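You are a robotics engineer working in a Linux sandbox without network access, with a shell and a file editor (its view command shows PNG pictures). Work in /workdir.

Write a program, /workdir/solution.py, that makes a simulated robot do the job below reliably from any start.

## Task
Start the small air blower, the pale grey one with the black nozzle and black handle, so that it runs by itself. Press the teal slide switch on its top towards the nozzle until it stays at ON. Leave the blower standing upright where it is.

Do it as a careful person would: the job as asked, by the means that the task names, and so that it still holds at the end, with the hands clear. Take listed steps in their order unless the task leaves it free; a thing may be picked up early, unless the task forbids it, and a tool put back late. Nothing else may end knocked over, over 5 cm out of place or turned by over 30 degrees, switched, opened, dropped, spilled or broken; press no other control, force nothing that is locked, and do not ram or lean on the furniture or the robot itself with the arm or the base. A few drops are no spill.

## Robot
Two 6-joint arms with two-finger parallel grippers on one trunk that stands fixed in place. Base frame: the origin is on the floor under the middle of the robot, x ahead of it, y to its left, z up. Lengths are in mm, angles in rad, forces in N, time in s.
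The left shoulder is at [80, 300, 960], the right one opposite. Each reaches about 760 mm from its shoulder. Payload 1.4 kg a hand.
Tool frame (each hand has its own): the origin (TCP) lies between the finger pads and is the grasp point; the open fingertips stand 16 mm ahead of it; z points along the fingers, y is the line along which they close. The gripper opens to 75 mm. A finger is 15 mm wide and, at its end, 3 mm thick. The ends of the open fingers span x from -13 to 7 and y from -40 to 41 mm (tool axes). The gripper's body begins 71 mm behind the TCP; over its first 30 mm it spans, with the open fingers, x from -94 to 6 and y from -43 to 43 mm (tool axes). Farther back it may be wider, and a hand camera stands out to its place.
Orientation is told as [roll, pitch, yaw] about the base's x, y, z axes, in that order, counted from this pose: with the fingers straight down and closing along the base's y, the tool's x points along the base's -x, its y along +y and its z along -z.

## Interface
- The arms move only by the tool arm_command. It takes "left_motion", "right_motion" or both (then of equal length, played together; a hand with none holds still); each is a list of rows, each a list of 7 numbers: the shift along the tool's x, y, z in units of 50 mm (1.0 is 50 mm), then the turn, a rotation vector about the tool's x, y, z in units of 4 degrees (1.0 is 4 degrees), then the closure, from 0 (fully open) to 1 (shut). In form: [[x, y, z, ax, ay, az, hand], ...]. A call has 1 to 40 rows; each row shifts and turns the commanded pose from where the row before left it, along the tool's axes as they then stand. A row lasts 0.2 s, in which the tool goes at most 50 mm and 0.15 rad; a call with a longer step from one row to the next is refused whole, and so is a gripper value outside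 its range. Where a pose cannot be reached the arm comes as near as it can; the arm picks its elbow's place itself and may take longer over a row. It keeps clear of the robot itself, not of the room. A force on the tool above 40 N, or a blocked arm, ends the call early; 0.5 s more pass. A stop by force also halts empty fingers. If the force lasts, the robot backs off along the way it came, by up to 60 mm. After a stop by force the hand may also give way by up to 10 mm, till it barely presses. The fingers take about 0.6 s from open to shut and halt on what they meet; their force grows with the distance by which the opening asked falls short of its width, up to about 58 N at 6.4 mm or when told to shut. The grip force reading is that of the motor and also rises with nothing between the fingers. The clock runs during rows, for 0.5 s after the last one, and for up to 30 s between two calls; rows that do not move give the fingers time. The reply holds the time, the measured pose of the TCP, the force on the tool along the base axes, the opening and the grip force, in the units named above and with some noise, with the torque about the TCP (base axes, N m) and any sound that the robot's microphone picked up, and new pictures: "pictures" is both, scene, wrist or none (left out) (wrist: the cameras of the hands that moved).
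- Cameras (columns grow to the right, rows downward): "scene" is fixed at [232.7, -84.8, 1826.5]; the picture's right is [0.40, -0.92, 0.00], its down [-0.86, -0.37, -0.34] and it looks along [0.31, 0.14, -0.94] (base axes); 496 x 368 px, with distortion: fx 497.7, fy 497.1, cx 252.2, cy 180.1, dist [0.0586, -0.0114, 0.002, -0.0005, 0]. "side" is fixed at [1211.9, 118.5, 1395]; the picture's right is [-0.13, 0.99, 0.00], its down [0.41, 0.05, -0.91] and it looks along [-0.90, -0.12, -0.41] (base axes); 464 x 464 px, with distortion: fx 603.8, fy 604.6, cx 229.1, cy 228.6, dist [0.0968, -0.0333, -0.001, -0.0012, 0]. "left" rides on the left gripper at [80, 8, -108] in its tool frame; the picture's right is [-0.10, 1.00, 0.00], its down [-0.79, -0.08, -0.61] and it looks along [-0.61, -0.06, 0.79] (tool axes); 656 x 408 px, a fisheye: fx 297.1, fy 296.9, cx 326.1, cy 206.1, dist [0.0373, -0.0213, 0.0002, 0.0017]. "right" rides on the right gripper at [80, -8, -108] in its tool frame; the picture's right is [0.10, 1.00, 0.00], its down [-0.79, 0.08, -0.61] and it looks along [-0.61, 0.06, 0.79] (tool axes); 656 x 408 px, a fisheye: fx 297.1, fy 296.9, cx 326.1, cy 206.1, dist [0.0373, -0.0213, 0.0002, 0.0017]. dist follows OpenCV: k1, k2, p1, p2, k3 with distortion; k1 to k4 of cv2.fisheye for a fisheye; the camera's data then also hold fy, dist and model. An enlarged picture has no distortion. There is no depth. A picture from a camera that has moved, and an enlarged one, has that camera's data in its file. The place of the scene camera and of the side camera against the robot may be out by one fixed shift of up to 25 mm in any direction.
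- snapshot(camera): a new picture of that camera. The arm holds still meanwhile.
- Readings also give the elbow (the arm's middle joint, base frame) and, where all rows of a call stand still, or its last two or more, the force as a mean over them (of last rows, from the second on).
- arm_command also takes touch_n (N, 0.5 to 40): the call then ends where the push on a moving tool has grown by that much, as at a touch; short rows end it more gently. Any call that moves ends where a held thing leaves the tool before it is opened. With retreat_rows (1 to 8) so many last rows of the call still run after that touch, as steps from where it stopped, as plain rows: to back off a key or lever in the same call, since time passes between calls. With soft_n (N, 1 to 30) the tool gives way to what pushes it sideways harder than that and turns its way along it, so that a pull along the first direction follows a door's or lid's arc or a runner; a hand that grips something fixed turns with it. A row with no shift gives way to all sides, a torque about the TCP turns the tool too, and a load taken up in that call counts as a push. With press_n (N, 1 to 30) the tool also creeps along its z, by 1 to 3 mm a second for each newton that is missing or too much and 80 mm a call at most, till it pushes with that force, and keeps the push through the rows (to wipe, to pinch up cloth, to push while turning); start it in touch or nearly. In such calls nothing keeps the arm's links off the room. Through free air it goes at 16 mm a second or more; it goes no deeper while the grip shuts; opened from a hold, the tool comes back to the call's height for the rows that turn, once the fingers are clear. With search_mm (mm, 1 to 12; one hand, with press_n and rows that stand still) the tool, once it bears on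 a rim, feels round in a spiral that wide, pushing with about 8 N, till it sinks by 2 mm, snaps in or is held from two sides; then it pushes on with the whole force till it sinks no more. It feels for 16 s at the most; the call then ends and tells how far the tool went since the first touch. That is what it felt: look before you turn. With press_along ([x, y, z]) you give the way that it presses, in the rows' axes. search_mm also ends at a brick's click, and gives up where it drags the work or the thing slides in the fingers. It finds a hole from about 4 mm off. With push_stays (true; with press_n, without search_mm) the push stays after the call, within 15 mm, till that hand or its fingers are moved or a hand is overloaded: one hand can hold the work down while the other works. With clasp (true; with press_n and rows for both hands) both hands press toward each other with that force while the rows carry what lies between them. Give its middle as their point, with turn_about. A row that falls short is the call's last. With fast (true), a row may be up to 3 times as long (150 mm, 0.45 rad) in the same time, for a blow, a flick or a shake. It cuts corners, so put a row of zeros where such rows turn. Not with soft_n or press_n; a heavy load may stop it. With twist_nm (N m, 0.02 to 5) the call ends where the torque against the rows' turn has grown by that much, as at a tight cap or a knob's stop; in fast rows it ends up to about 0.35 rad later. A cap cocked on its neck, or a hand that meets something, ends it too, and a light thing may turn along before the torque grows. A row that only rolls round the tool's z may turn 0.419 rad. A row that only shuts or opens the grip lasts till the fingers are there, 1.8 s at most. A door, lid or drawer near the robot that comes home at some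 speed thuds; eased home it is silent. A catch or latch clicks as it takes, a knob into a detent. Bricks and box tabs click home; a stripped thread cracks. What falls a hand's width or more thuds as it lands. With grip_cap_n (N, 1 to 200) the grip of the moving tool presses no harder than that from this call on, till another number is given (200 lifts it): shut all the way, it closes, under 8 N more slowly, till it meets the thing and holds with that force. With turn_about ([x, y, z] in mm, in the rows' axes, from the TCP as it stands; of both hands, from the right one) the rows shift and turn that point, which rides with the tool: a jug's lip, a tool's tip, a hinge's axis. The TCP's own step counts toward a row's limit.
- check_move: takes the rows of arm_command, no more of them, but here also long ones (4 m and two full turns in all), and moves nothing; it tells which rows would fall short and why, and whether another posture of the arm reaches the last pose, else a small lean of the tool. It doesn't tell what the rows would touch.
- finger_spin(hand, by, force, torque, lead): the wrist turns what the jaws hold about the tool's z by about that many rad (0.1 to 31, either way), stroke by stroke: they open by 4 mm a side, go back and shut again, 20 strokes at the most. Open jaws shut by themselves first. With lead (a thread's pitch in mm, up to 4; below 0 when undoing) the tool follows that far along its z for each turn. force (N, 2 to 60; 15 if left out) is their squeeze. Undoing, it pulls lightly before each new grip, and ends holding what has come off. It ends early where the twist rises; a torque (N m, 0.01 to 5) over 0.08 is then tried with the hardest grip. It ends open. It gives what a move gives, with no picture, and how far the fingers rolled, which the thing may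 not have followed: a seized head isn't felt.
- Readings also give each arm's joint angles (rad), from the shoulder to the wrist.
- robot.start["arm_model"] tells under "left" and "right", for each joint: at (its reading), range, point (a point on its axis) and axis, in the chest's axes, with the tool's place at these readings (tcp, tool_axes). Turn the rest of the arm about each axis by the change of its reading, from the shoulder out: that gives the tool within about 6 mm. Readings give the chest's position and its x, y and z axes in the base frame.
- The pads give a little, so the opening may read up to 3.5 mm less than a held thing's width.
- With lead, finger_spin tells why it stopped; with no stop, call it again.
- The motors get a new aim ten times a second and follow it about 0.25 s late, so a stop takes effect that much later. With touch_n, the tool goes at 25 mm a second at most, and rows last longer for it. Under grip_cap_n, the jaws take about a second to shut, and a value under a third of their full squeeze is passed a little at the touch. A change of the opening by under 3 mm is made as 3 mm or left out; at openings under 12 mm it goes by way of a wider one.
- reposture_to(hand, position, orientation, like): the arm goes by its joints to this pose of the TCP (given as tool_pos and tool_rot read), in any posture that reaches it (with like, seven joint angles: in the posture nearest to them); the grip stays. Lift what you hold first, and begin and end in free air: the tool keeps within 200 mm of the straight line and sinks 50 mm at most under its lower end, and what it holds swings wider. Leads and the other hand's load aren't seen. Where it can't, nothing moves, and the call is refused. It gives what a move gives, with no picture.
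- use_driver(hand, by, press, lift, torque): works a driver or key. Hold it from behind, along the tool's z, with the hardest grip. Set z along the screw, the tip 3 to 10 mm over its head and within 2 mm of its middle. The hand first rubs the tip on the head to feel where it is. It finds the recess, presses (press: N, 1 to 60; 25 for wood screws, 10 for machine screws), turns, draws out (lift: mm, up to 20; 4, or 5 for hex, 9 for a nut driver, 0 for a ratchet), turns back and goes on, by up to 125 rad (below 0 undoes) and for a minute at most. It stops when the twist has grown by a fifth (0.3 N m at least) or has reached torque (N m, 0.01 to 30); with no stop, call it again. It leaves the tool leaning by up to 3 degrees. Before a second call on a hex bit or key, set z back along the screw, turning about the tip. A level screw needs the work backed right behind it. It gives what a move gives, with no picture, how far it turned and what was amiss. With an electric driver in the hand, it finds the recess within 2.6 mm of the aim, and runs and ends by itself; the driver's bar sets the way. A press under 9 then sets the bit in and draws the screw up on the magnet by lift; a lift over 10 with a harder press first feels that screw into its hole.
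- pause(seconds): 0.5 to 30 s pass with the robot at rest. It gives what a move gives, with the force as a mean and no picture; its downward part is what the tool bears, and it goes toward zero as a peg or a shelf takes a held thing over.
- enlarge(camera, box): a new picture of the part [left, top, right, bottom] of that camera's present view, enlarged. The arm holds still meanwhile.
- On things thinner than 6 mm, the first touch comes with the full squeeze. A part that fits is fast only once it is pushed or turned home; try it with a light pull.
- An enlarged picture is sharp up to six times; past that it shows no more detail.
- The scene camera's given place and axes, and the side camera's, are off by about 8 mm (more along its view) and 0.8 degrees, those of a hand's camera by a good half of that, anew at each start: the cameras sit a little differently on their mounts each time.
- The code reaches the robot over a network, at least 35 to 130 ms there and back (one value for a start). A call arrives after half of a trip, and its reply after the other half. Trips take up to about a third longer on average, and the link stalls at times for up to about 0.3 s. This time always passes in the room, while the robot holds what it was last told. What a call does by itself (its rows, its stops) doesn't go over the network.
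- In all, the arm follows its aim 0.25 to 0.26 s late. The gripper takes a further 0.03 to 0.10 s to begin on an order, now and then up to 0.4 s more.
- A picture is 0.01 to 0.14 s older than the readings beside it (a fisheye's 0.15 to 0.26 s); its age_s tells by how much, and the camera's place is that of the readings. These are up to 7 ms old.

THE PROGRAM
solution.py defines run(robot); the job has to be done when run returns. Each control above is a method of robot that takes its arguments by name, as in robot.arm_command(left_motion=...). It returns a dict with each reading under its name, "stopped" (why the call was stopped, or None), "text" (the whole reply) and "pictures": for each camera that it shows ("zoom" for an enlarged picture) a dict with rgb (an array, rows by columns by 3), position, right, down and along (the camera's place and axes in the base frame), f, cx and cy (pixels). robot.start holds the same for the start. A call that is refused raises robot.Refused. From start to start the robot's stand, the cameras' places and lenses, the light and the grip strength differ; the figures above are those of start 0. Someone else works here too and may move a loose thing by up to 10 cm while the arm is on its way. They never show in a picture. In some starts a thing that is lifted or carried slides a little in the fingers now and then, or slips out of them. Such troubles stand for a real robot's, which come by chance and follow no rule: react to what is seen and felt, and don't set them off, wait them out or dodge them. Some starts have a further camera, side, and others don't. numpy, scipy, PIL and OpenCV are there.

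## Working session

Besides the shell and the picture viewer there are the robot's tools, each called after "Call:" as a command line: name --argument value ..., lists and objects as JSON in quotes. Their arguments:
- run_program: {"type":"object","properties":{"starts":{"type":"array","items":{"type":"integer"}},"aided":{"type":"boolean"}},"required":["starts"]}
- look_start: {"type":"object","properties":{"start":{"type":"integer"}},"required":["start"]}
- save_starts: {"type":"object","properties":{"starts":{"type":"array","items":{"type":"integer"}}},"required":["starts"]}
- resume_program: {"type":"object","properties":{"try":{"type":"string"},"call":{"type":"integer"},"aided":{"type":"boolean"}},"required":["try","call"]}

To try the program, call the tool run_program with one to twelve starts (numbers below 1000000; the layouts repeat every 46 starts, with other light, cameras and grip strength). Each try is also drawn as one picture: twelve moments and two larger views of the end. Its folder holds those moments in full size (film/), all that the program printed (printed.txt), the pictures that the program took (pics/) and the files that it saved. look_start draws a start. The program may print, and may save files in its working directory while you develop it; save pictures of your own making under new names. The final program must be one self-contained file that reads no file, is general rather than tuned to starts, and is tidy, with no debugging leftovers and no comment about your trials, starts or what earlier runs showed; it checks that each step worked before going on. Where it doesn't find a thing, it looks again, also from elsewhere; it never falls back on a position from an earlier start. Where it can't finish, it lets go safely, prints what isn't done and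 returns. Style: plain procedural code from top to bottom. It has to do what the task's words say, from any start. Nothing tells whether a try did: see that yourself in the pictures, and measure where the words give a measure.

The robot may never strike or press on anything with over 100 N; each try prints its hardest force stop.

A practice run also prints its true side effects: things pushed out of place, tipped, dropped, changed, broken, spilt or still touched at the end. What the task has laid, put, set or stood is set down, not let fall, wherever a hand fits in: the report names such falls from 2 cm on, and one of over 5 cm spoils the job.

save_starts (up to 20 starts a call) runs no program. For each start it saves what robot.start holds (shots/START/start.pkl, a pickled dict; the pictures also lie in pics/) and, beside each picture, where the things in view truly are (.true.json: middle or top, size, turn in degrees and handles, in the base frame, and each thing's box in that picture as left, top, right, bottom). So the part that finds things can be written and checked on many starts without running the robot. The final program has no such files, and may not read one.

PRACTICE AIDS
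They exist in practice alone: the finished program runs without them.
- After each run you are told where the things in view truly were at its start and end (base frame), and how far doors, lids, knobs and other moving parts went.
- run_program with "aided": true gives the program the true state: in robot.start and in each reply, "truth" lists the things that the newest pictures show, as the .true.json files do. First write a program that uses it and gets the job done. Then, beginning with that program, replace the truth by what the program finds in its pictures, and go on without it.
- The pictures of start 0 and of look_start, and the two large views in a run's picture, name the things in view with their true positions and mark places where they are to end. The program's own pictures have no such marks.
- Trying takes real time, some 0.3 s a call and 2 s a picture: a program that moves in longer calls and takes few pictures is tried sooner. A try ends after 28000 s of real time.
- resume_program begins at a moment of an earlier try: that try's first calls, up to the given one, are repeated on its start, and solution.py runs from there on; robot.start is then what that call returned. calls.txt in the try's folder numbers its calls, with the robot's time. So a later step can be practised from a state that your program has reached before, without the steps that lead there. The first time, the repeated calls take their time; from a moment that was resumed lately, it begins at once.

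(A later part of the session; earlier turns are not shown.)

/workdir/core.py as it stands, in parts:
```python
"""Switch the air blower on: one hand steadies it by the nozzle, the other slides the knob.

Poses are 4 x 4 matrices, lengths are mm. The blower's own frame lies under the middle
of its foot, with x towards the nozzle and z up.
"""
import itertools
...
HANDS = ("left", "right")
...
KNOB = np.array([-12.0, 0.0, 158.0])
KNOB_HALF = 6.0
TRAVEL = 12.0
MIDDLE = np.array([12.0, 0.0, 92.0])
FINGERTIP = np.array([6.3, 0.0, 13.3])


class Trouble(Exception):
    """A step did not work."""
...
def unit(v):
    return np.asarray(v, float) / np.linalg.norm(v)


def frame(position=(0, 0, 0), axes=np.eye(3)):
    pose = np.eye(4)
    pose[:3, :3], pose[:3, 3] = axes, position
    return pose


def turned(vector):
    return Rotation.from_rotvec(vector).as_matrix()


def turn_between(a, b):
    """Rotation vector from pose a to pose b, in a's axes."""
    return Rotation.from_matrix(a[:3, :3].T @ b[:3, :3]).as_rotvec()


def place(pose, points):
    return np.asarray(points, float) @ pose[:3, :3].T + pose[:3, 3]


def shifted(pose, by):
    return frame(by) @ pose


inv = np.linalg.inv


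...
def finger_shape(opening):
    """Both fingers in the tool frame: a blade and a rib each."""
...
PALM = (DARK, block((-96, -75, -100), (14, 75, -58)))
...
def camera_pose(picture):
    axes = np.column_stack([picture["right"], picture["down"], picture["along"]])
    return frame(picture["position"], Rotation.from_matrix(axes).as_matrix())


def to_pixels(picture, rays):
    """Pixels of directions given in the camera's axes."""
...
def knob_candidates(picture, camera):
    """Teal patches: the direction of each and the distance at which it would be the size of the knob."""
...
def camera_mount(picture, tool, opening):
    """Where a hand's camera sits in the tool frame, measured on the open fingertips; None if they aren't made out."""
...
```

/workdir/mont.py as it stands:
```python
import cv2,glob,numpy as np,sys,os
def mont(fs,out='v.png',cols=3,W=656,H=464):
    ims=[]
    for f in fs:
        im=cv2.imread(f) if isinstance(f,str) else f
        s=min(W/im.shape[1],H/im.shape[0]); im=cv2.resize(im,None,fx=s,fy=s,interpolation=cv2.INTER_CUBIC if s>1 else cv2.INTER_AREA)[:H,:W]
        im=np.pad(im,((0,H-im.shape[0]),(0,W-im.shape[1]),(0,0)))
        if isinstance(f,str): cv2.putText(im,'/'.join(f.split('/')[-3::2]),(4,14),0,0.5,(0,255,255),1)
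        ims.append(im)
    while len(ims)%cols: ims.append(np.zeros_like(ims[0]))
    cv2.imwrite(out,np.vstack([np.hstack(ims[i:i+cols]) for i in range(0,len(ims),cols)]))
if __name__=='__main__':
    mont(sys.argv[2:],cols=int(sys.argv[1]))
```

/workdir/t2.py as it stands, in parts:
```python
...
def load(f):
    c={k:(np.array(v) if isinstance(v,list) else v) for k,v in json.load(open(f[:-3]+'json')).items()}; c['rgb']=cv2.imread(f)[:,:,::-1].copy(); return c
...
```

```bash
cd /workdir && ls runs/007_start0 runs/007_start0/pics runs/007_start0/film | head -100; cat runs/007_start0/calls.txt | tail -40; python showlog.py runs/007_start0 2 4 5 6 7 9 11 12 13 14 16 17
```

```text
runs/007_start0:
calls.txt
film
film.png
log.pkl
pics
printed.txt
solution.py

runs/007_start0/film:
00_0s.png
01_0s.png
02_6s.png
03_18s.png
04_23s.png
05_28s.png
06_35s.png
07_41s.png
08_47s.png
09_59s.png
10_59s.png
11_59s.png

runs/007_start0/pics:
000_left.json
000_left.png
000_right.json
000_right.png
000_scene.json
000_scene.png
000_side.json
000_side.png
001_scene.json
001_scene.png
002_zoom.json
002_zoom.png
006_left.json
006_left.png
009_left.json
009_left.png
018_left.json
018_left.png
029_left.json
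029_left.png
034_left.json
034_left.png
044_left.json
044_left.png
047_left.json
047_left.png
048_zoom.json
048_zoom.png
050_left.json
050_left.png
051_zoom.json
051_zoom.png
053_left.json
053_left.png
054_zoom.json
054_zoom.png
057_left.json
057_left.png
058_zoom.json
058_zoom.png
060_left.json
060_left.png
061_zoom.json
061_zoom.png
063_left.json
063_left.png
064_zoom.json
064_zoom.png
067_left.json
067_left.png
068_zoom.json
068_zoom.png
070_left.json
070_left.png
072_left.json
072_left.png
075_left.json
075_left.png
077_left.json
077_left.png
081_scene.json
081_scene.png
082_zoom.json
082_zoom.png
33 29.3 s arm_command
34 30.1 s arm_command
35 30.9 s arm_command
36 31.7 s arm_command
37 32.5 s arm_command
38 33.3 s arm_command
39 33.4 s snapshot
40 35.0 s arm_command
41 35.1 s snapshot
42 35.4 s enlarge
43 37.0 s arm_command
44 37.0 s snapshot
45 37.4 s enlarge
46 38.9 s arm_command
47 39.0 s snapshot
48 39.3 s enlarge
49 40.9 s arm_command
50 40.9 s snapshot
51 41.2 s enlarge
52 42.6 s arm_command
53 42.7 s snapshot
54 43.0 s enlarge
55 44.5 s arm_command
56 44.6 s snapshot
57 44.9 s enlarge
58 46.8 s arm_command
59 46.9 s snapshot
60 47.1 s enlarge
61 48.5 s arm_command
62 48.6 s snapshot
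63 50.9 s arm_command
64 51.0 s snapshot
65 52.7 s arm_command
66 52.8 s snapshot
67 54.4 s arm_command
68 54.5 s snapshot
69 56.7 s arm_command
70 59.2 s pause
71 59.3 s snapshot
72 59.4 s enlarge
```

View /workdir/v.png

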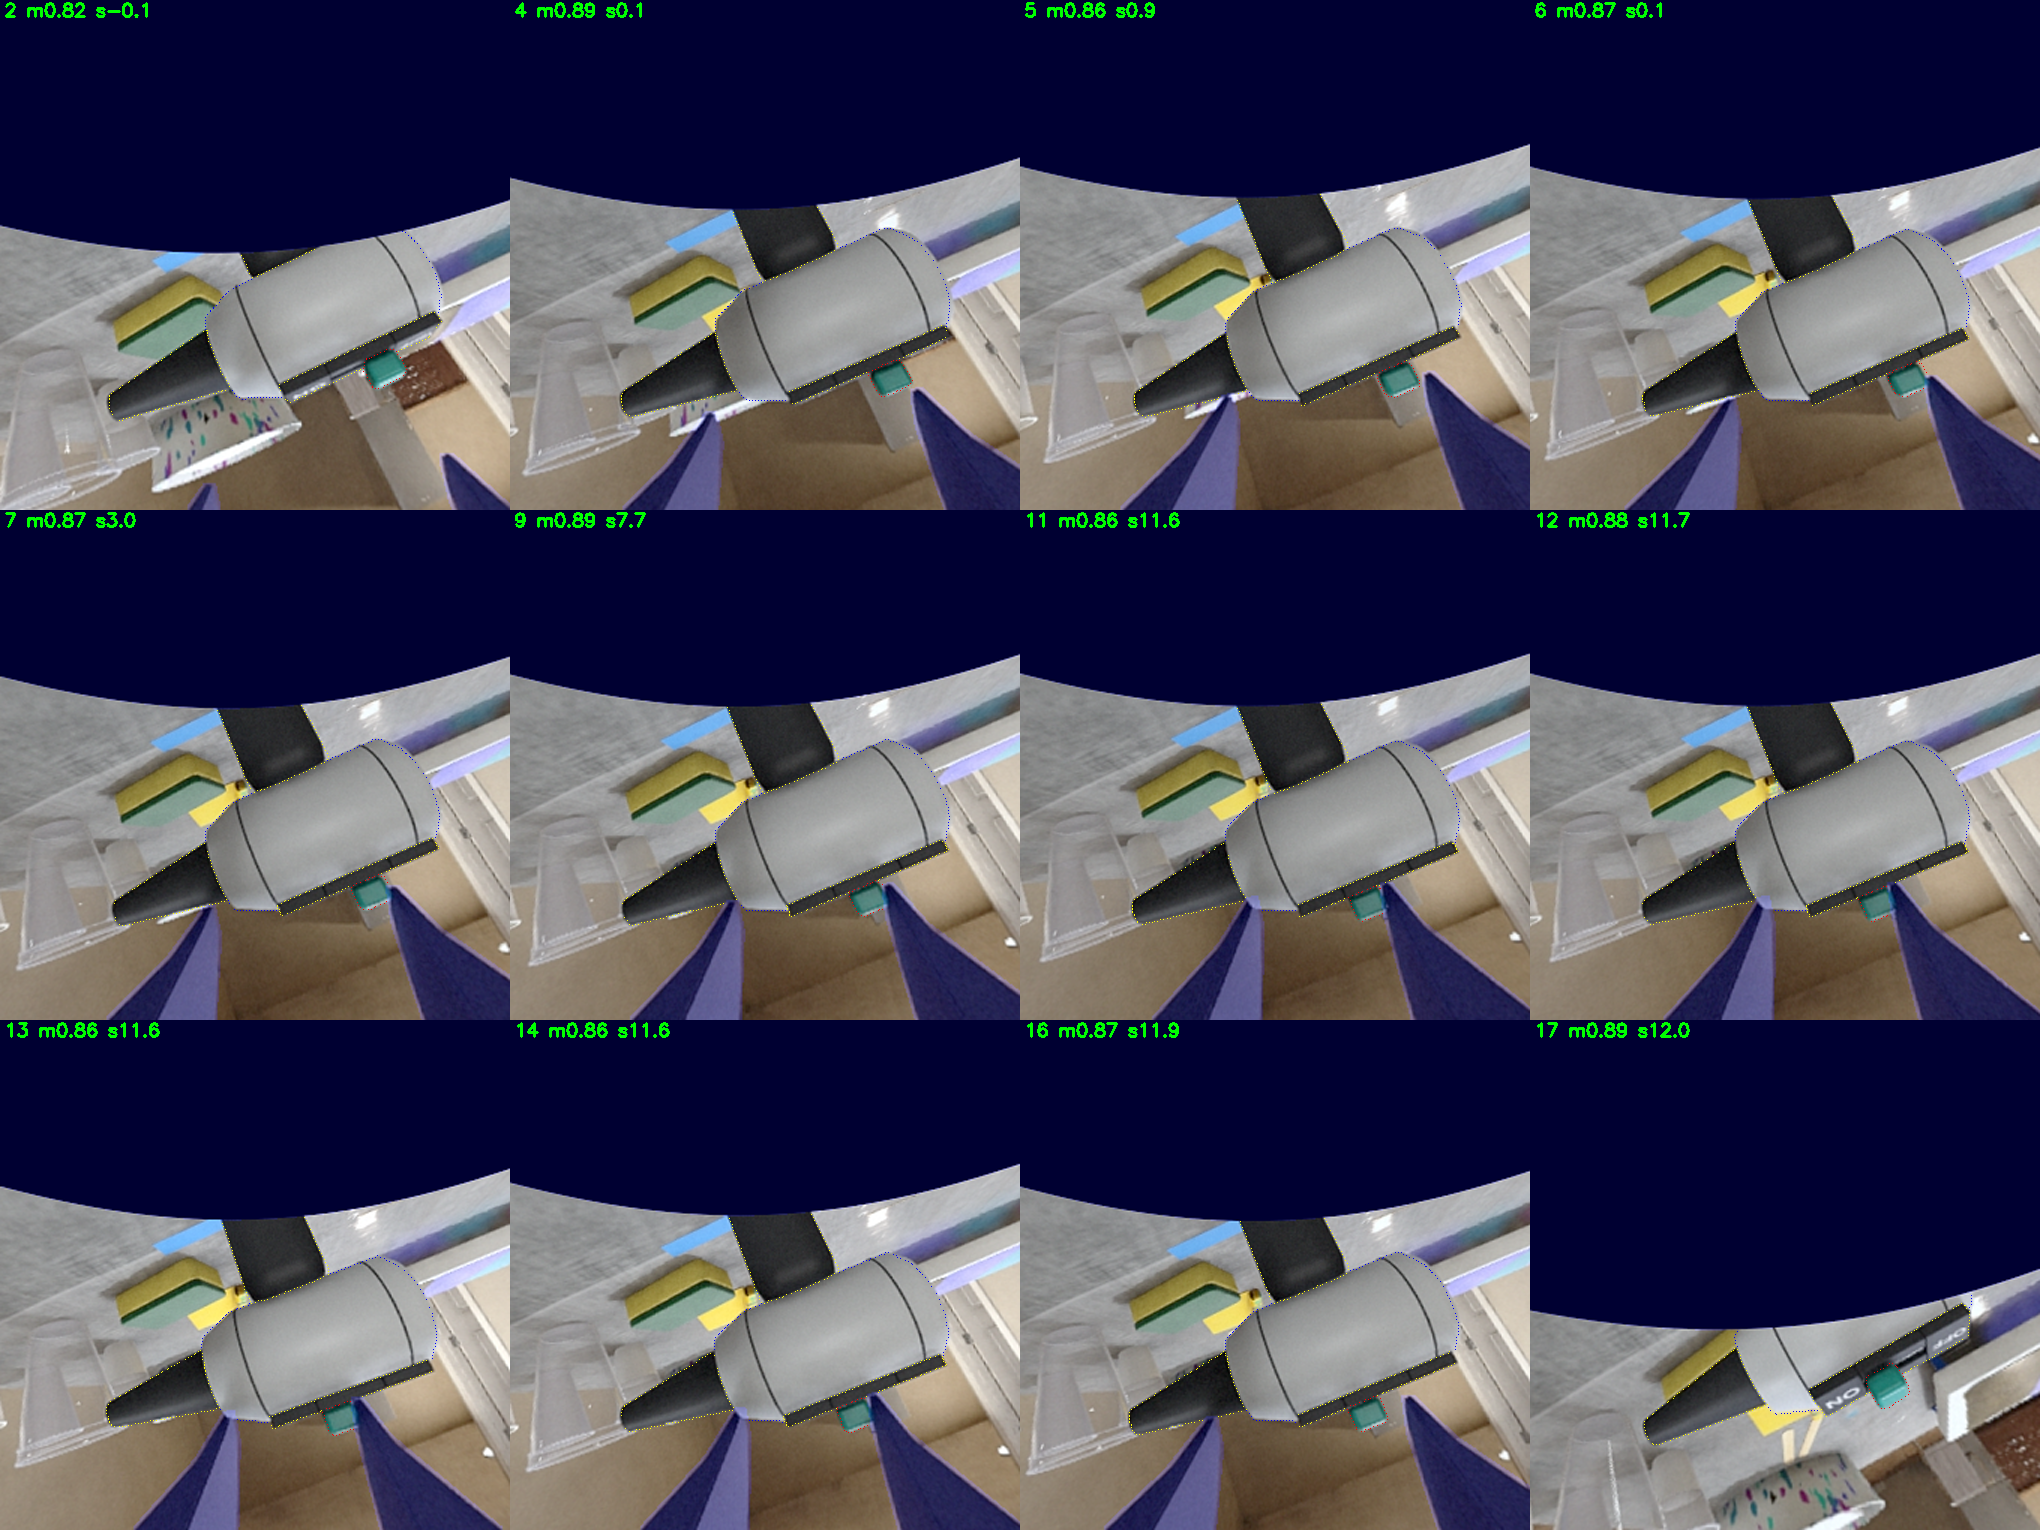

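```bash
cd /workdir && python - <<'E'
import pickle,numpy as np
s=pickle.load(open('shots/0/start.pkl','rb'))
print(s.keys()); m=s['arm_model']['right']
for k,v in m.items(): print(k,v)
E
cat t6.py; python mont.py 2 runs/007_start0/film/06_35s.png runs/007_start0/film/08_47s.png
```

```text
dict_keys(['stopped', 'text', 't', 'left_tool_pos', 'left_tool_rot', 'left_force', 'left_ft_torque', 'left_opening', 'left_grasp_force', 'left_joint angles', 'left_elbow', 'right_tool_pos', 'right_tool_rot', 'right_force', 'right_ft_torque', 'right_opening', 'right_grasp_force', 'right_joint angles', 'right_elbow', 'chest position', 'chest axes', 'pictures', 'arm_model'])
at [0.00367, 0.46461, 0.0, 1.62839, 1.04545, 1.5769, -0.00506]
range [[-2.58309, 3.01942], [-1.53589, 2.05949], [0.0, 0.0], [0.03491, 3.05433], [-1.53589, 1.53589], [0.03491, 3.10669], [-2.05949, 2.05949]]
point [[60.0, -300.0, -40.9], [80.0, -299.9, 0.0], [80.0, -299.9, 0.0], [198.3, -299.5, 236.0], [440.6, -298.6, 165.9], [480.3, -298.5, 92.0], [440.9, -298.8, 56.6]]
axis [[0.0, 0.0, 1.0], [-0.0037, 1.0, 0.0], [0.0, 0.0, 0.0], [-0.0037, 1.0, 0.0], [-0.0037, 1.0, 0.0], [-1.0, -0.0037, -0.0032], [0.0033, -0.006, -1.0]]
slides [False, False, False, False, False, False, False]
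tcp [397.3, -300.0, -74.6]
tool_axes [[-1.0, -0.0088, -0.0032], [-0.0087, 0.9999, -0.0061], [0.0033, -0.006, -1.0]]
import pickle,time,json,glob
from core import *
from head import rd
np.set_printoptions(precision=2,suppress=True,linewidth=170)
M=[]
for s in range(36):
    d=pickle.load(open(f'shots/{s}/start.pkl','rb')); t=time.time(); o=[]
    for h in HANDS:
        m=camera_mount(d['pictures'][h],frame(*rd(d,h)),75); o.append(None if m is None else m[:3,3]); M.append(m[:3,3]*[1,1 if h=='left' else -1,1])
    K=[t for t in json.load(open(f'shots/{s}/pics/000_scene.true.json'))['things'] if t['name']=='blower switch'][0]['centre']
    c=d['pictures']['scene']; cam=camera_pose(c)
    C=knob_candidates(c,cam)
    r=locate(c,cam)
    print(s,o,[(int(np.linalg.norm(np.cross(K-cam[:3,3],r_))),round(ds/np.linalg.norm(K-cam[:3,3]),2)) for r_,ds in C], r and (place(r['pose'],KNOB)-K,round(r['match'],2),round(r['slide'],1),Rotation.from_matrix(r['pose'][:3,:3]).as_euler('xyz',degrees=True)),round(time.time()-t,1))
print(np.mean(M,0),np.std(M,0))
```

View /workdir/v.png

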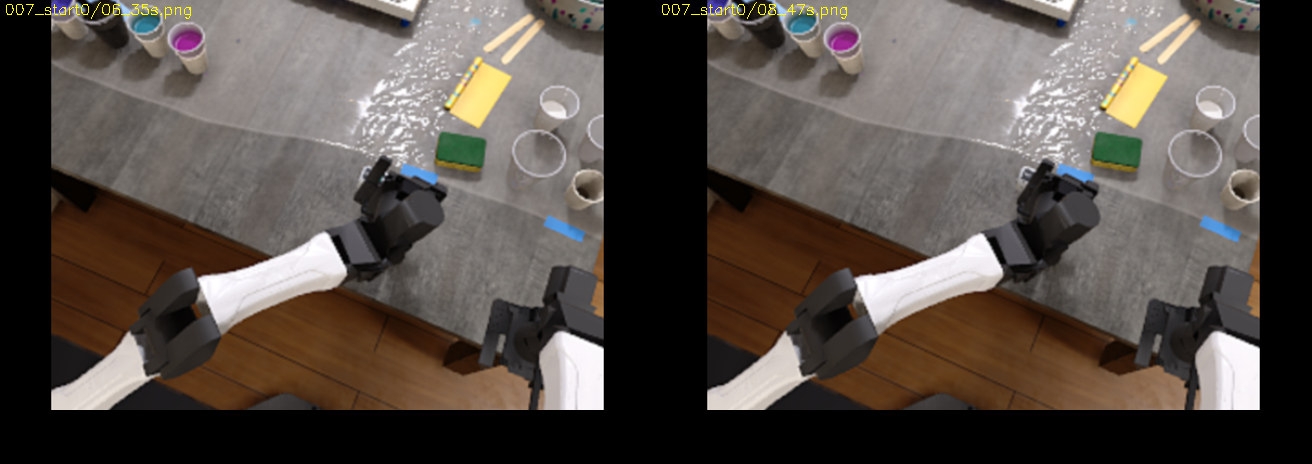

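```bash
cd /workdir && mkdir -p old && cp core.py motion.py main.py dev.py old/ && python - <<'E'
s=open('core.py').read()
s=s.replace('''"""Switch the air blower on: one hand steadies it by the nozzle, the other slides the knob.

Poses are 4 x 4 matrices, lengths are mm. The blower's own frame lies under the middle
of its foot, with x towards the nozzle and z up.
"""''','''"""Switch the air blower on.

One open hand is set over it, a fingertip behind the teal knob and the other ahead of the
housing's shoulder. Closing the hand slides the knob to ON without pushing the blower over.

Poses are 4 x 4 matrices, lengths are mm. The blower's own frame lies under the middle
of its foot, with x towards the nozzle and z up.
"""''')
s=s.replace('''FINGERTIP = np.array([6.3, 0.0, 13.3])
''','''SHOULDER = np.array([40.2, 0.0, 142.5])

FINGERTIP = np.array([6.3, 0.0, 13.3])
FINGERS_DOWN = np.diag([-1.0, 1.0, -1.0])
OPEN = 75.0
PINCHED = 47.5
LEAN = np.radians(13.0)
''')
open('core.py','w').write(s)
E
cat > motion.py <<'E'


# ---------------------------------------------------------------- the arms

def tool_pose(reply, hand):
    axes = Rotation.from_euler("xyz", reply[hand + "_tool_rot"]).as_matrix() @ FINGERS_DOWN
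    return frame(reply[hand + "_tool_pos"], axes)


def new_arm(robot, hand):
    """An arm's state: "aim" is the commanded pose, "pose" the one read, "blower" is in the frame of its readings."""
    pose, opening = tool_pose(robot.start, hand), robot.start[hand + "_opening"]
    mount = camera_mount(robot.start["pictures"][hand], pose, opening)
    return dict(robot=robot, hand=hand, home=pose, pose=pose, aim=pose, opening=opening, closure=0.0,
                mount=mount, blower=None, slide=0.0)


def play(arm, rows, **options):
    for i in range(0, len(rows), 40):
        motion = {arm["hand"] + "_motion": np.array(rows[i:i + 40], float).tolist()}
        reply = arm["robot"].arm_command(**motion, pictures="none", **options)
        arm["pose"], arm["opening"] = tool_pose(reply, arm["hand"]), reply[arm["hand"] + "_opening"]
        if reply["stopped"]:
            arm["aim"] = arm["pose"]
            raise Trouble(f"the {arm['hand']} arm stopped: {reply['stopped']}")


def move(arm, aim, step=25.0):
    """Lead the commanded pose to the aim on a straight line, by at most step mm a row."""
    start = arm["aim"]
    shift, turn = aim[:3, 3] - start[:3, 3], turn_between(start, aim)
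    count = int(np.ceil(max(np.linalg.norm(shift) / step, np.linalg.norm(turn) / 0.1, 2)))
    rows = []
    for i in range(count):
        axes = start[:3, :3] @ turned(turn * i / count)
        rows.append([*(shift @ axes / count / 50), *(np.degrees(turn) / count / 4), arm["closure"]])
    arm["aim"] = aim
    play(arm, rows + [[0] * 6 + [arm["closure"]]])


def correct(arm, goal, limit):
    """The soft joints trail, so lead the command on by what the readings still lack, up to limit mm."""
    lack = goal[:3, 3] - arm["pose"][:3, 3]
    lack *= min(1.0, limit / (np.linalg.norm(lack) + 1e-9))
    move(arm, frame(arm["aim"][:3, 3] + lack, arm["aim"][:3, :3] @ turned(turn_between(arm["pose"], goal))), 2.5)


def settle(arm, goal, within):
    """In free air, correct the pose until the readings are within so many mm of the goal."""
    for _ in range(8):
        if apart(arm["pose"], goal) < within and np.linalg.norm(turn_between(arm["pose"], goal)) < within / 100:
            return
        correct(arm, goal, 15)
    if apart(arm["pose"], goal) > within + 4:
        raise Trouble(f"the {arm['hand']} arm does not get to its place")


def set_opening(arm, opening, **options):
    """Open or close the fingers gently, by about 4 mm a row."""
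    closure = 1 - opening / OPEN
    closures = np.linspace(arm["closure"], closure, int(abs(closure - arm["closure"]) * OPEN / 4) + 2)[1:]
    arm["closure"] = closure
    play(arm, [[0] * 6 + [c] for c in [*closures, closure, closure, closure]], **options)


def at_height(pose, z):
    return shifted(pose, (0, 0, z - pose[2, 3]))


def ease(arm, pose):
    """1 if the arm takes a pose with the elbow well bent and no joint near its end, 0 or less if out of reach."""
    start = arm["robot"].start
    model = start["arm_model"][arm["hand"]]
    ranges, at = np.array(model["range"]), np.array(model["at"])
    free = np.flatnonzero(ranges[:, 1] > ranges[:, 0])
    chest = frame(start["chest position"], np.transpose(start["chest axes"]))

    def unmet(angles):
        tool = chest
        for i, angle in zip(free, angles):
            point = np.array(model["point"][i])
            tool = tool @ frame(point, turned(unit(model["axis"][i]) * (angle - at[i]))) @ frame(-point)
        tool = tool @ frame(model["tcp"], np.transpose(model["tool_axes"]))
        return np.r_[tool[:3, 3] - pose[:3, 3], 200 * turn_between(tool, pose)]

    result = least_squares(unmet, at[free], bounds=ranges[free].T, max_nfev=25)
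    elbow, room = result.x[2], np.abs(ranges[free] - result.x[:, None]).min()
    return min(1.0, elbow / 1.35, room / 0.35) - np.linalg.norm(result.fun)


# ---------------------------------------------------------------- looking

def look(arm):
    """The blower as this hand's camera sees it, or None."""
    picture = arm["robot"].snapshot(camera=arm["hand"])["pictures"][arm["hand"]]
    if arm["mount"] is None:
        arm["mount"] = camera_mount(picture, arm["pose"], arm["opening"])
    camera = camera_pose(picture) if arm["mount"] is None else arm["pose"] @ arm["mount"]
    seen = locate(picture, camera, arm["blower"], arm["slide"], (finger_shape(arm["opening"]) + [PALM], arm["pose"]))
    if seen:
        arm["blower"], arm["slide"] = seen["pose"], seen["slide"]
    return seen


def look_again(arm, drift=25.0):
    """Measure the blower anew; it has to be standing within drift mm of where it was."""
    before = arm["blower"]
    seen = look(arm) or look(arm)
    if not seen:
        raise Trouble("the hand's camera does not show the blower")
    if apart(before @ frame(KNOB), seen["pose"] @ frame(KNOB)) > drift:
        raise Trouble("the blower has been moved")
    if seen["pose"][2, 2] < np.cos(np.radians(13)):
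        raise Trouble("the blower does not stand upright")
    return seen


def look_from_afar(robot, name):
    """The blower as a fixed camera sees it, or None: each teal patch is enlarged and tried."""
    picture = robot.snapshot(camera=name)["pictures"][name]
    camera = camera_pose(picture)
    height, width = picture["rgb"].shape[:2]
    patches = [(camera[:3, 3] + ray * distance, distance) for ray, distance in knob_candidates(picture, camera)]
    chest = np.array(robot.start["chest position"])
    for point, distance in sorted(patches, key=lambda patch: np.linalg.norm(patch[0] - chest))[:8]:
        centre = to_pixels(picture, place(inv(camera), point - [0, 0, 50]))
        half = 120 * picture["f"] / distance
        box = np.clip([centre - half, centre + half], 0, [width, height]).astype(int).ravel().tolist()
        close_up = robot.enlarge(camera=name, box=box)["pictures"]["zoom"]
        seen = locate(close_up, camera_pose(close_up))
        if seen:
            return seen
    return None


def find_blower(robot, arms):
    """Try the fixed cameras; failing that, raise a hand for its own view, and try them all again."""
    fixed = [name for name in robot.start["pictures"] if name not in HANDS]
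    for arm in [None, *arms]:
        if arm:
            inwards = turned([0, 0, -np.sign(arm["home"][1, 3]) * 0.7]) @ turned([0, -0.3, 0])
            move(arm, shifted(arm["home"], (0, 0, 150)))
            move(arm, frame(arm["aim"][:3, 3], inwards @ FINGERS_DOWN))
            arm["blower"] = None
            seen = look(arm)
            move(arm, shifted(arm["home"], (0, 0, 150)))
            if seen:
                return seen
        for name in fixed:
            seen = look_from_afar(robot, name)
            if seen:
                return seen
    raise Trouble("the blower is not to be seen")
E
cat > main.py <<'E'


# ---------------------------------------------------------------- the job

def pinch_pose(tilt, side, back=0.0, up=0.0):
    """The tool, in the blower's frame, whose front fingertip meets the shoulder as the rear one brings the knob to ON.

    The fingers reach in from one side of the blower, tilted from the vertical; back and up set the tool off from there.
    """
    axes = turned([0, LEAN, 0]) @ turned([0, 0, side * np.pi / 2]) @ turned([0, -tilt, 0]) @ FINGERS_DOWN
    front_tip = FINGERTIP - [0, side * PINCHED / 2, 0]
    return frame(SHOULDER - axes @ front_tip + [-2.5, -side * back, up], axes)


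def choose_pinch(arms, blower):
    """The arm, tilt and side with which the knob is reached most easily."""
    def merit(choice):
        arm, tilt, side = choice
        there = ease(arm, blower @ pinch_pose(tilt, side))
        before = ease(arm, blower @ pinch_pose(tilt, side, 110, 75)) if there > 0 else 1.0
        return min(there, before) - 0.1 * abs(tilt - 0.9)

    choice = max(itertools.product(arms, np.radians(np.arange(20, 81, 10)), (1, -1)), key=merit)
    if merit(choice) < 0.2:
        raise Trouble("the blower is out of reach")
    return choice


def approach(arm, tilt, side):
    """Bring the open hand over the blower in stages, measuring anew at each."""
    standoff = arm["blower"] @ pinch_pose(tilt, side, 110, 75)
    move(arm, at_height(arm["aim"], max(arm["aim"][2, 3], standoff[2, 3] + 30)))
    move(arm, standoff)
    look_again(arm, drift=np.inf)
    _, tilt, side = choose_pinch([arm], arm["blower"])
    move(arm, arm["blower"] @ pinch_pose(tilt, side, 90, 65))
    look_again(arm)
    for back, up in ((45, 45), (0, 28)):
        goal = arm["blower"] @ pinch_pose(tilt, side, back, up)
        move(arm, goal, 15)
        settle(arm, goal, 5)
        look_again(arm)
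    if arm["mount"] is None:
        raise Trouble("the fingertips are not to be made out")
    return tilt, side


def fingertips(arm, opening):
    """Where the rear and the front fingertip are in the blower's frame at an opening."""
    tips = place(inv(arm["blower"]) @ arm["pose"], [FINGERTIP + [0, s * opening / 2, 0] for s in (1, -1)])
    return tips[np.argsort(tips[:, 0])]


def straddle(arm, pinch):
    """Lower the open fingers until one is behind the knob and the other ahead of the shoulder; tell if they are."""
    for _ in range(2):
        settle(arm, arm["blower"] @ shifted(pinch, (0, 0, 12)), 1.8)
        look_again(arm, drift=10)
    for _ in range(8):
        correct(arm, arm["blower"] @ pinch, 4.0)
        look_again(arm, drift=10)
        (rear, front), (_, front_shut) = fingertips(arm, OPEN), fingertips(arm, PINCHED)
        behind = KNOB[0] + arm["slide"] - KNOB_HALF - rear[0]
        if (behind < 0 or front[0] < SHOULDER[0] + 4) and rear[2] < 166:
            return False
        if rear[2] < 158.5 and front_shut[2] < 144.5 and max(abs(rear[1]), abs(front[1])) < 3.5:
            return True
    return False


def is_on(seen):
    return seen["slide"] > TRAVEL - 1.2 and seen["knob"] > 6


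def slide_knob(arm, tilt, side):
    """Pinch the knob to ON, let go, rise, and see that it has stayed there."""
    for _ in range(3):
        if straddle(arm, pinch_pose(tilt, side)):
            set_opening(arm, PINCHED - 1.5, grip_cap_n=12)
            set_opening(arm, OPEN)
            arm["slide"] = TRAVEL
        move(arm, shifted(arm["aim"], (0, 0, 30)), 8)
        if is_on(look_again(arm)):
            return
    raise Trouble("the knob did not get to ON")


def withdraw(arm):
    """Open the hand, lift it clear and take it back to where it started."""
    try:
        if arm["closure"] > 0:
            set_opening(arm, OPEN)
        if apart(arm["aim"], arm["home"]) > 1:
            height = max(arm["pose"][2, 3] + 70, arm["home"][2, 3])
            move(arm, at_height(arm["aim"], height), 15)
            move(arm, at_height(arm["home"], height))
    except (Trouble, arm["robot"].Refused) as trouble:
        print(f"The {arm['hand']} hand could not be taken back: {trouble}")


def run(robot):
    arms = [new_arm(robot, hand) for hand in HANDS]
    for _ in range(5):
        arm = None
        try:
            seen = find_blower(robot, arms)
            arm, tilt, side = choose_pinch(arms, seen["pose"])
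            arm["blower"], arm["slide"] = seen["pose"], seen["slide"]
            tilt, side = approach(arm, tilt, side)
            slide_knob(arm, tilt, side)
            withdraw(arm)
            if is_on(find_blower(robot, arms)):
                print("Done: the blower stands upright with its switch at ON.")
                return
        except (Trouble, robot.Refused) as trouble:
            print(f"Starting over: {trouble}")
            if arm:
                withdraw(arm)
    print("Not done: the blower's switch could not be confirmed at ON.")
E
python - <<'E'
s=open('/workdir/core.py').read()
s=s.replace('''inv = np.linalg.inv
''','''def apart(a, b):
    return np.linalg.norm(a[:3, 3] - b[:3, 3])


inv = np.linalg.inv
''')
open('/workdir/core.py','w').write(s)
E
cat > dev.py <<'E'


# ---- development logging
import pickle as _pk, time as _tm
np.set_printoptions(precision=1, suppress=True, linewidth=200)
_LOG = []; _OP = [75]; _LAST = [None]
def _eul(T): return Rotation.from_matrix(T[:3, :3]).as_euler("xyz", degrees=True)
_locate, _play, _run, _choose, _straddle = locate, play, run, choose_pinch, straddle
def locate(picture, camera, guess=None, slide=0.0, in_front=None, *a, **k):
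    t = _tm.process_time()
    r = _locate(picture, camera, guess, slide, in_front, *a, **k)
    _LOG.append(dict(picture=dict(picture), camera=camera, guess=guess, slide=slide, in_front=in_front, seen=r))
    if r: print(f"  look#{len(_LOG)-1} knob0", place(r["pose"], KNOB), "rot", _eul(r["pose"]), f"slide {r['slide']:.1f} match {r['match']:.2f} knob {r['knob']:.0f}",
                "tips", place(inv(r["pose"]) @ in_front[1], [FINGERTIP + [0, s * _OP[0] / 2, 0] for s in (1, -1)]).ravel() if in_front else "", f"{_tm.process_time()-t:.1f}s")
    else: print(f"  look#{len(_LOG)-1} NONE")
    return r
def choose_pinch(arms, blower):
    t = _tm.process_time(); c = _choose(arms, blower)
    print("CHOICE", c[0]["hand"], round(np.degrees(c[1])), c[2], f"{_tm.process_time()-t:.1f}s"); return c
def straddle(arm, pinch):
    r = _straddle(arm, pinch); print("STRADDLE", r, fingertips(arm, OPEN).ravel(), fingertips(arm, PINCHED).ravel()); return r
class _Robot:
    def __init__(s, r): s._r = r
    def __getattr__(s, n): return getattr(s._r, n)
    def arm_command(s, **k):
        _LAST[0] = s._r.arm_command(**k); return _LAST[0]
def play(arm, rows, **k):
    try: _play(arm, rows, **k)
    finally:
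        r = _LAST[0]; h = arm["hand"]; _OP[0] = arm["opening"]
        tr = [(t["centre"], t.get("now", t.get("tilt"))) for t in r.get("truth", []) if "blower" in t["name"]]
        extra = [l for l in r["text"].split("\n") if not l.startswith(("left_", "right_", "chest", "t:"))]
        print(f"t{r['t']:.1f}", h[0], arm["pose"][:3, 3], "lag", arm["pose"][:3, 3] - arm["aim"][:3, 3], "F", r[h + "_force"], "op", arm["opening"], r[h + "_grasp_force"], "q", (1000 * np.delete(r[h + "_joint angles"], 2)).astype(int), tr or "", extra or "")
def run(robot):
    try: _run(_Robot(robot))
    finally: _pk.dump(_LOG, open("log.pkl", "wb"))
E
cat core.py motion.py main.py dev.py > solution.py && python - <<'E'
import pickle,time,numpy as np,sys
sys.path.insert(0,'/workdir')
from solution import *
class R: pass
r=R(); r.start=pickle.load(open('/workdir/shots/0/start.pkl','rb'))
print(list(r.start['pictures']))
arms=[new_arm(r,h) for h in HANDS]
for p,yaw in [((620,0),-90),((620,50),-90),((570,50),-90),((520,0),-90),((720,0),-90),((720,50),-90),((620,150),-90),((420,0),-90),((520,-100),-90),((620,0),-60),((620,0),-120),((570,0),0),((570,0),180),((570,0),90)]:
    print(p,yaw,end=' ')
    try:
        B=frame((*p,760),turned([0,0,np.radians(yaw)]))
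        a,t,s=choose_pinch(arms,B); print('    ',ease(a,B@pinch_pose(t,s)),ease(a,B@pinch_pose(t,s,110,75)))
    except Trouble as e: print(e)
E
```

```text
['scene', 'right', 'left', 'side']
(620, 0) -90 CHOICE right 60 1 1.6s
     0.9999999999998034 0.9999999999998035
(620, 50) -90 CHOICE left 70 1 1.6s
     0.9999999999995962 0.9999999999899195
(570, 50) -90 CHOICE left 60 1 1.6s
     0.9999999999996515 0.9999999999998437
(520, 0) -90 CHOICE right 50 1 1.2s
     0.9999999999997989 0.9999999999995506
(720, 0) -90 CHOICE right 80 1 1.6s
     0.8189959381824611 0.9999999999999188
(720, 50) -90 CHOICE left 80 1 1.3s
     0.761226558407194 0.9999999999997883
(620, 150) -90 CHOICE left 60 1 1.2s
     0.9999999999996358 0.9999999999994272
(420, 0) -90 CHOICE right 50 1 1.4s
     0.9999999999998678 0.9999999999998308
(520, -100) -90 CHOICE right 50 1 1.1s
     0.9999999999997378 0.9999999999996702
(620, 0) -60 CHOICE right 60 1 1.0s
     0.9947352738052633 0.9999999999997402
(620, 0) -120 CHOICE left 60 1 1.0s
     0.9999999999997071 0.9999999999996161
(570, 0) 0 the blower is out of reach
(570, 0) 180 CHOICE left 70 1 1.0s
     0.9999999999998735 0.8437711374872757
(570, 0) 90 CHOICE left 50 -1 1.0s
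     0.9999999999997367 0.9999999999998316
```

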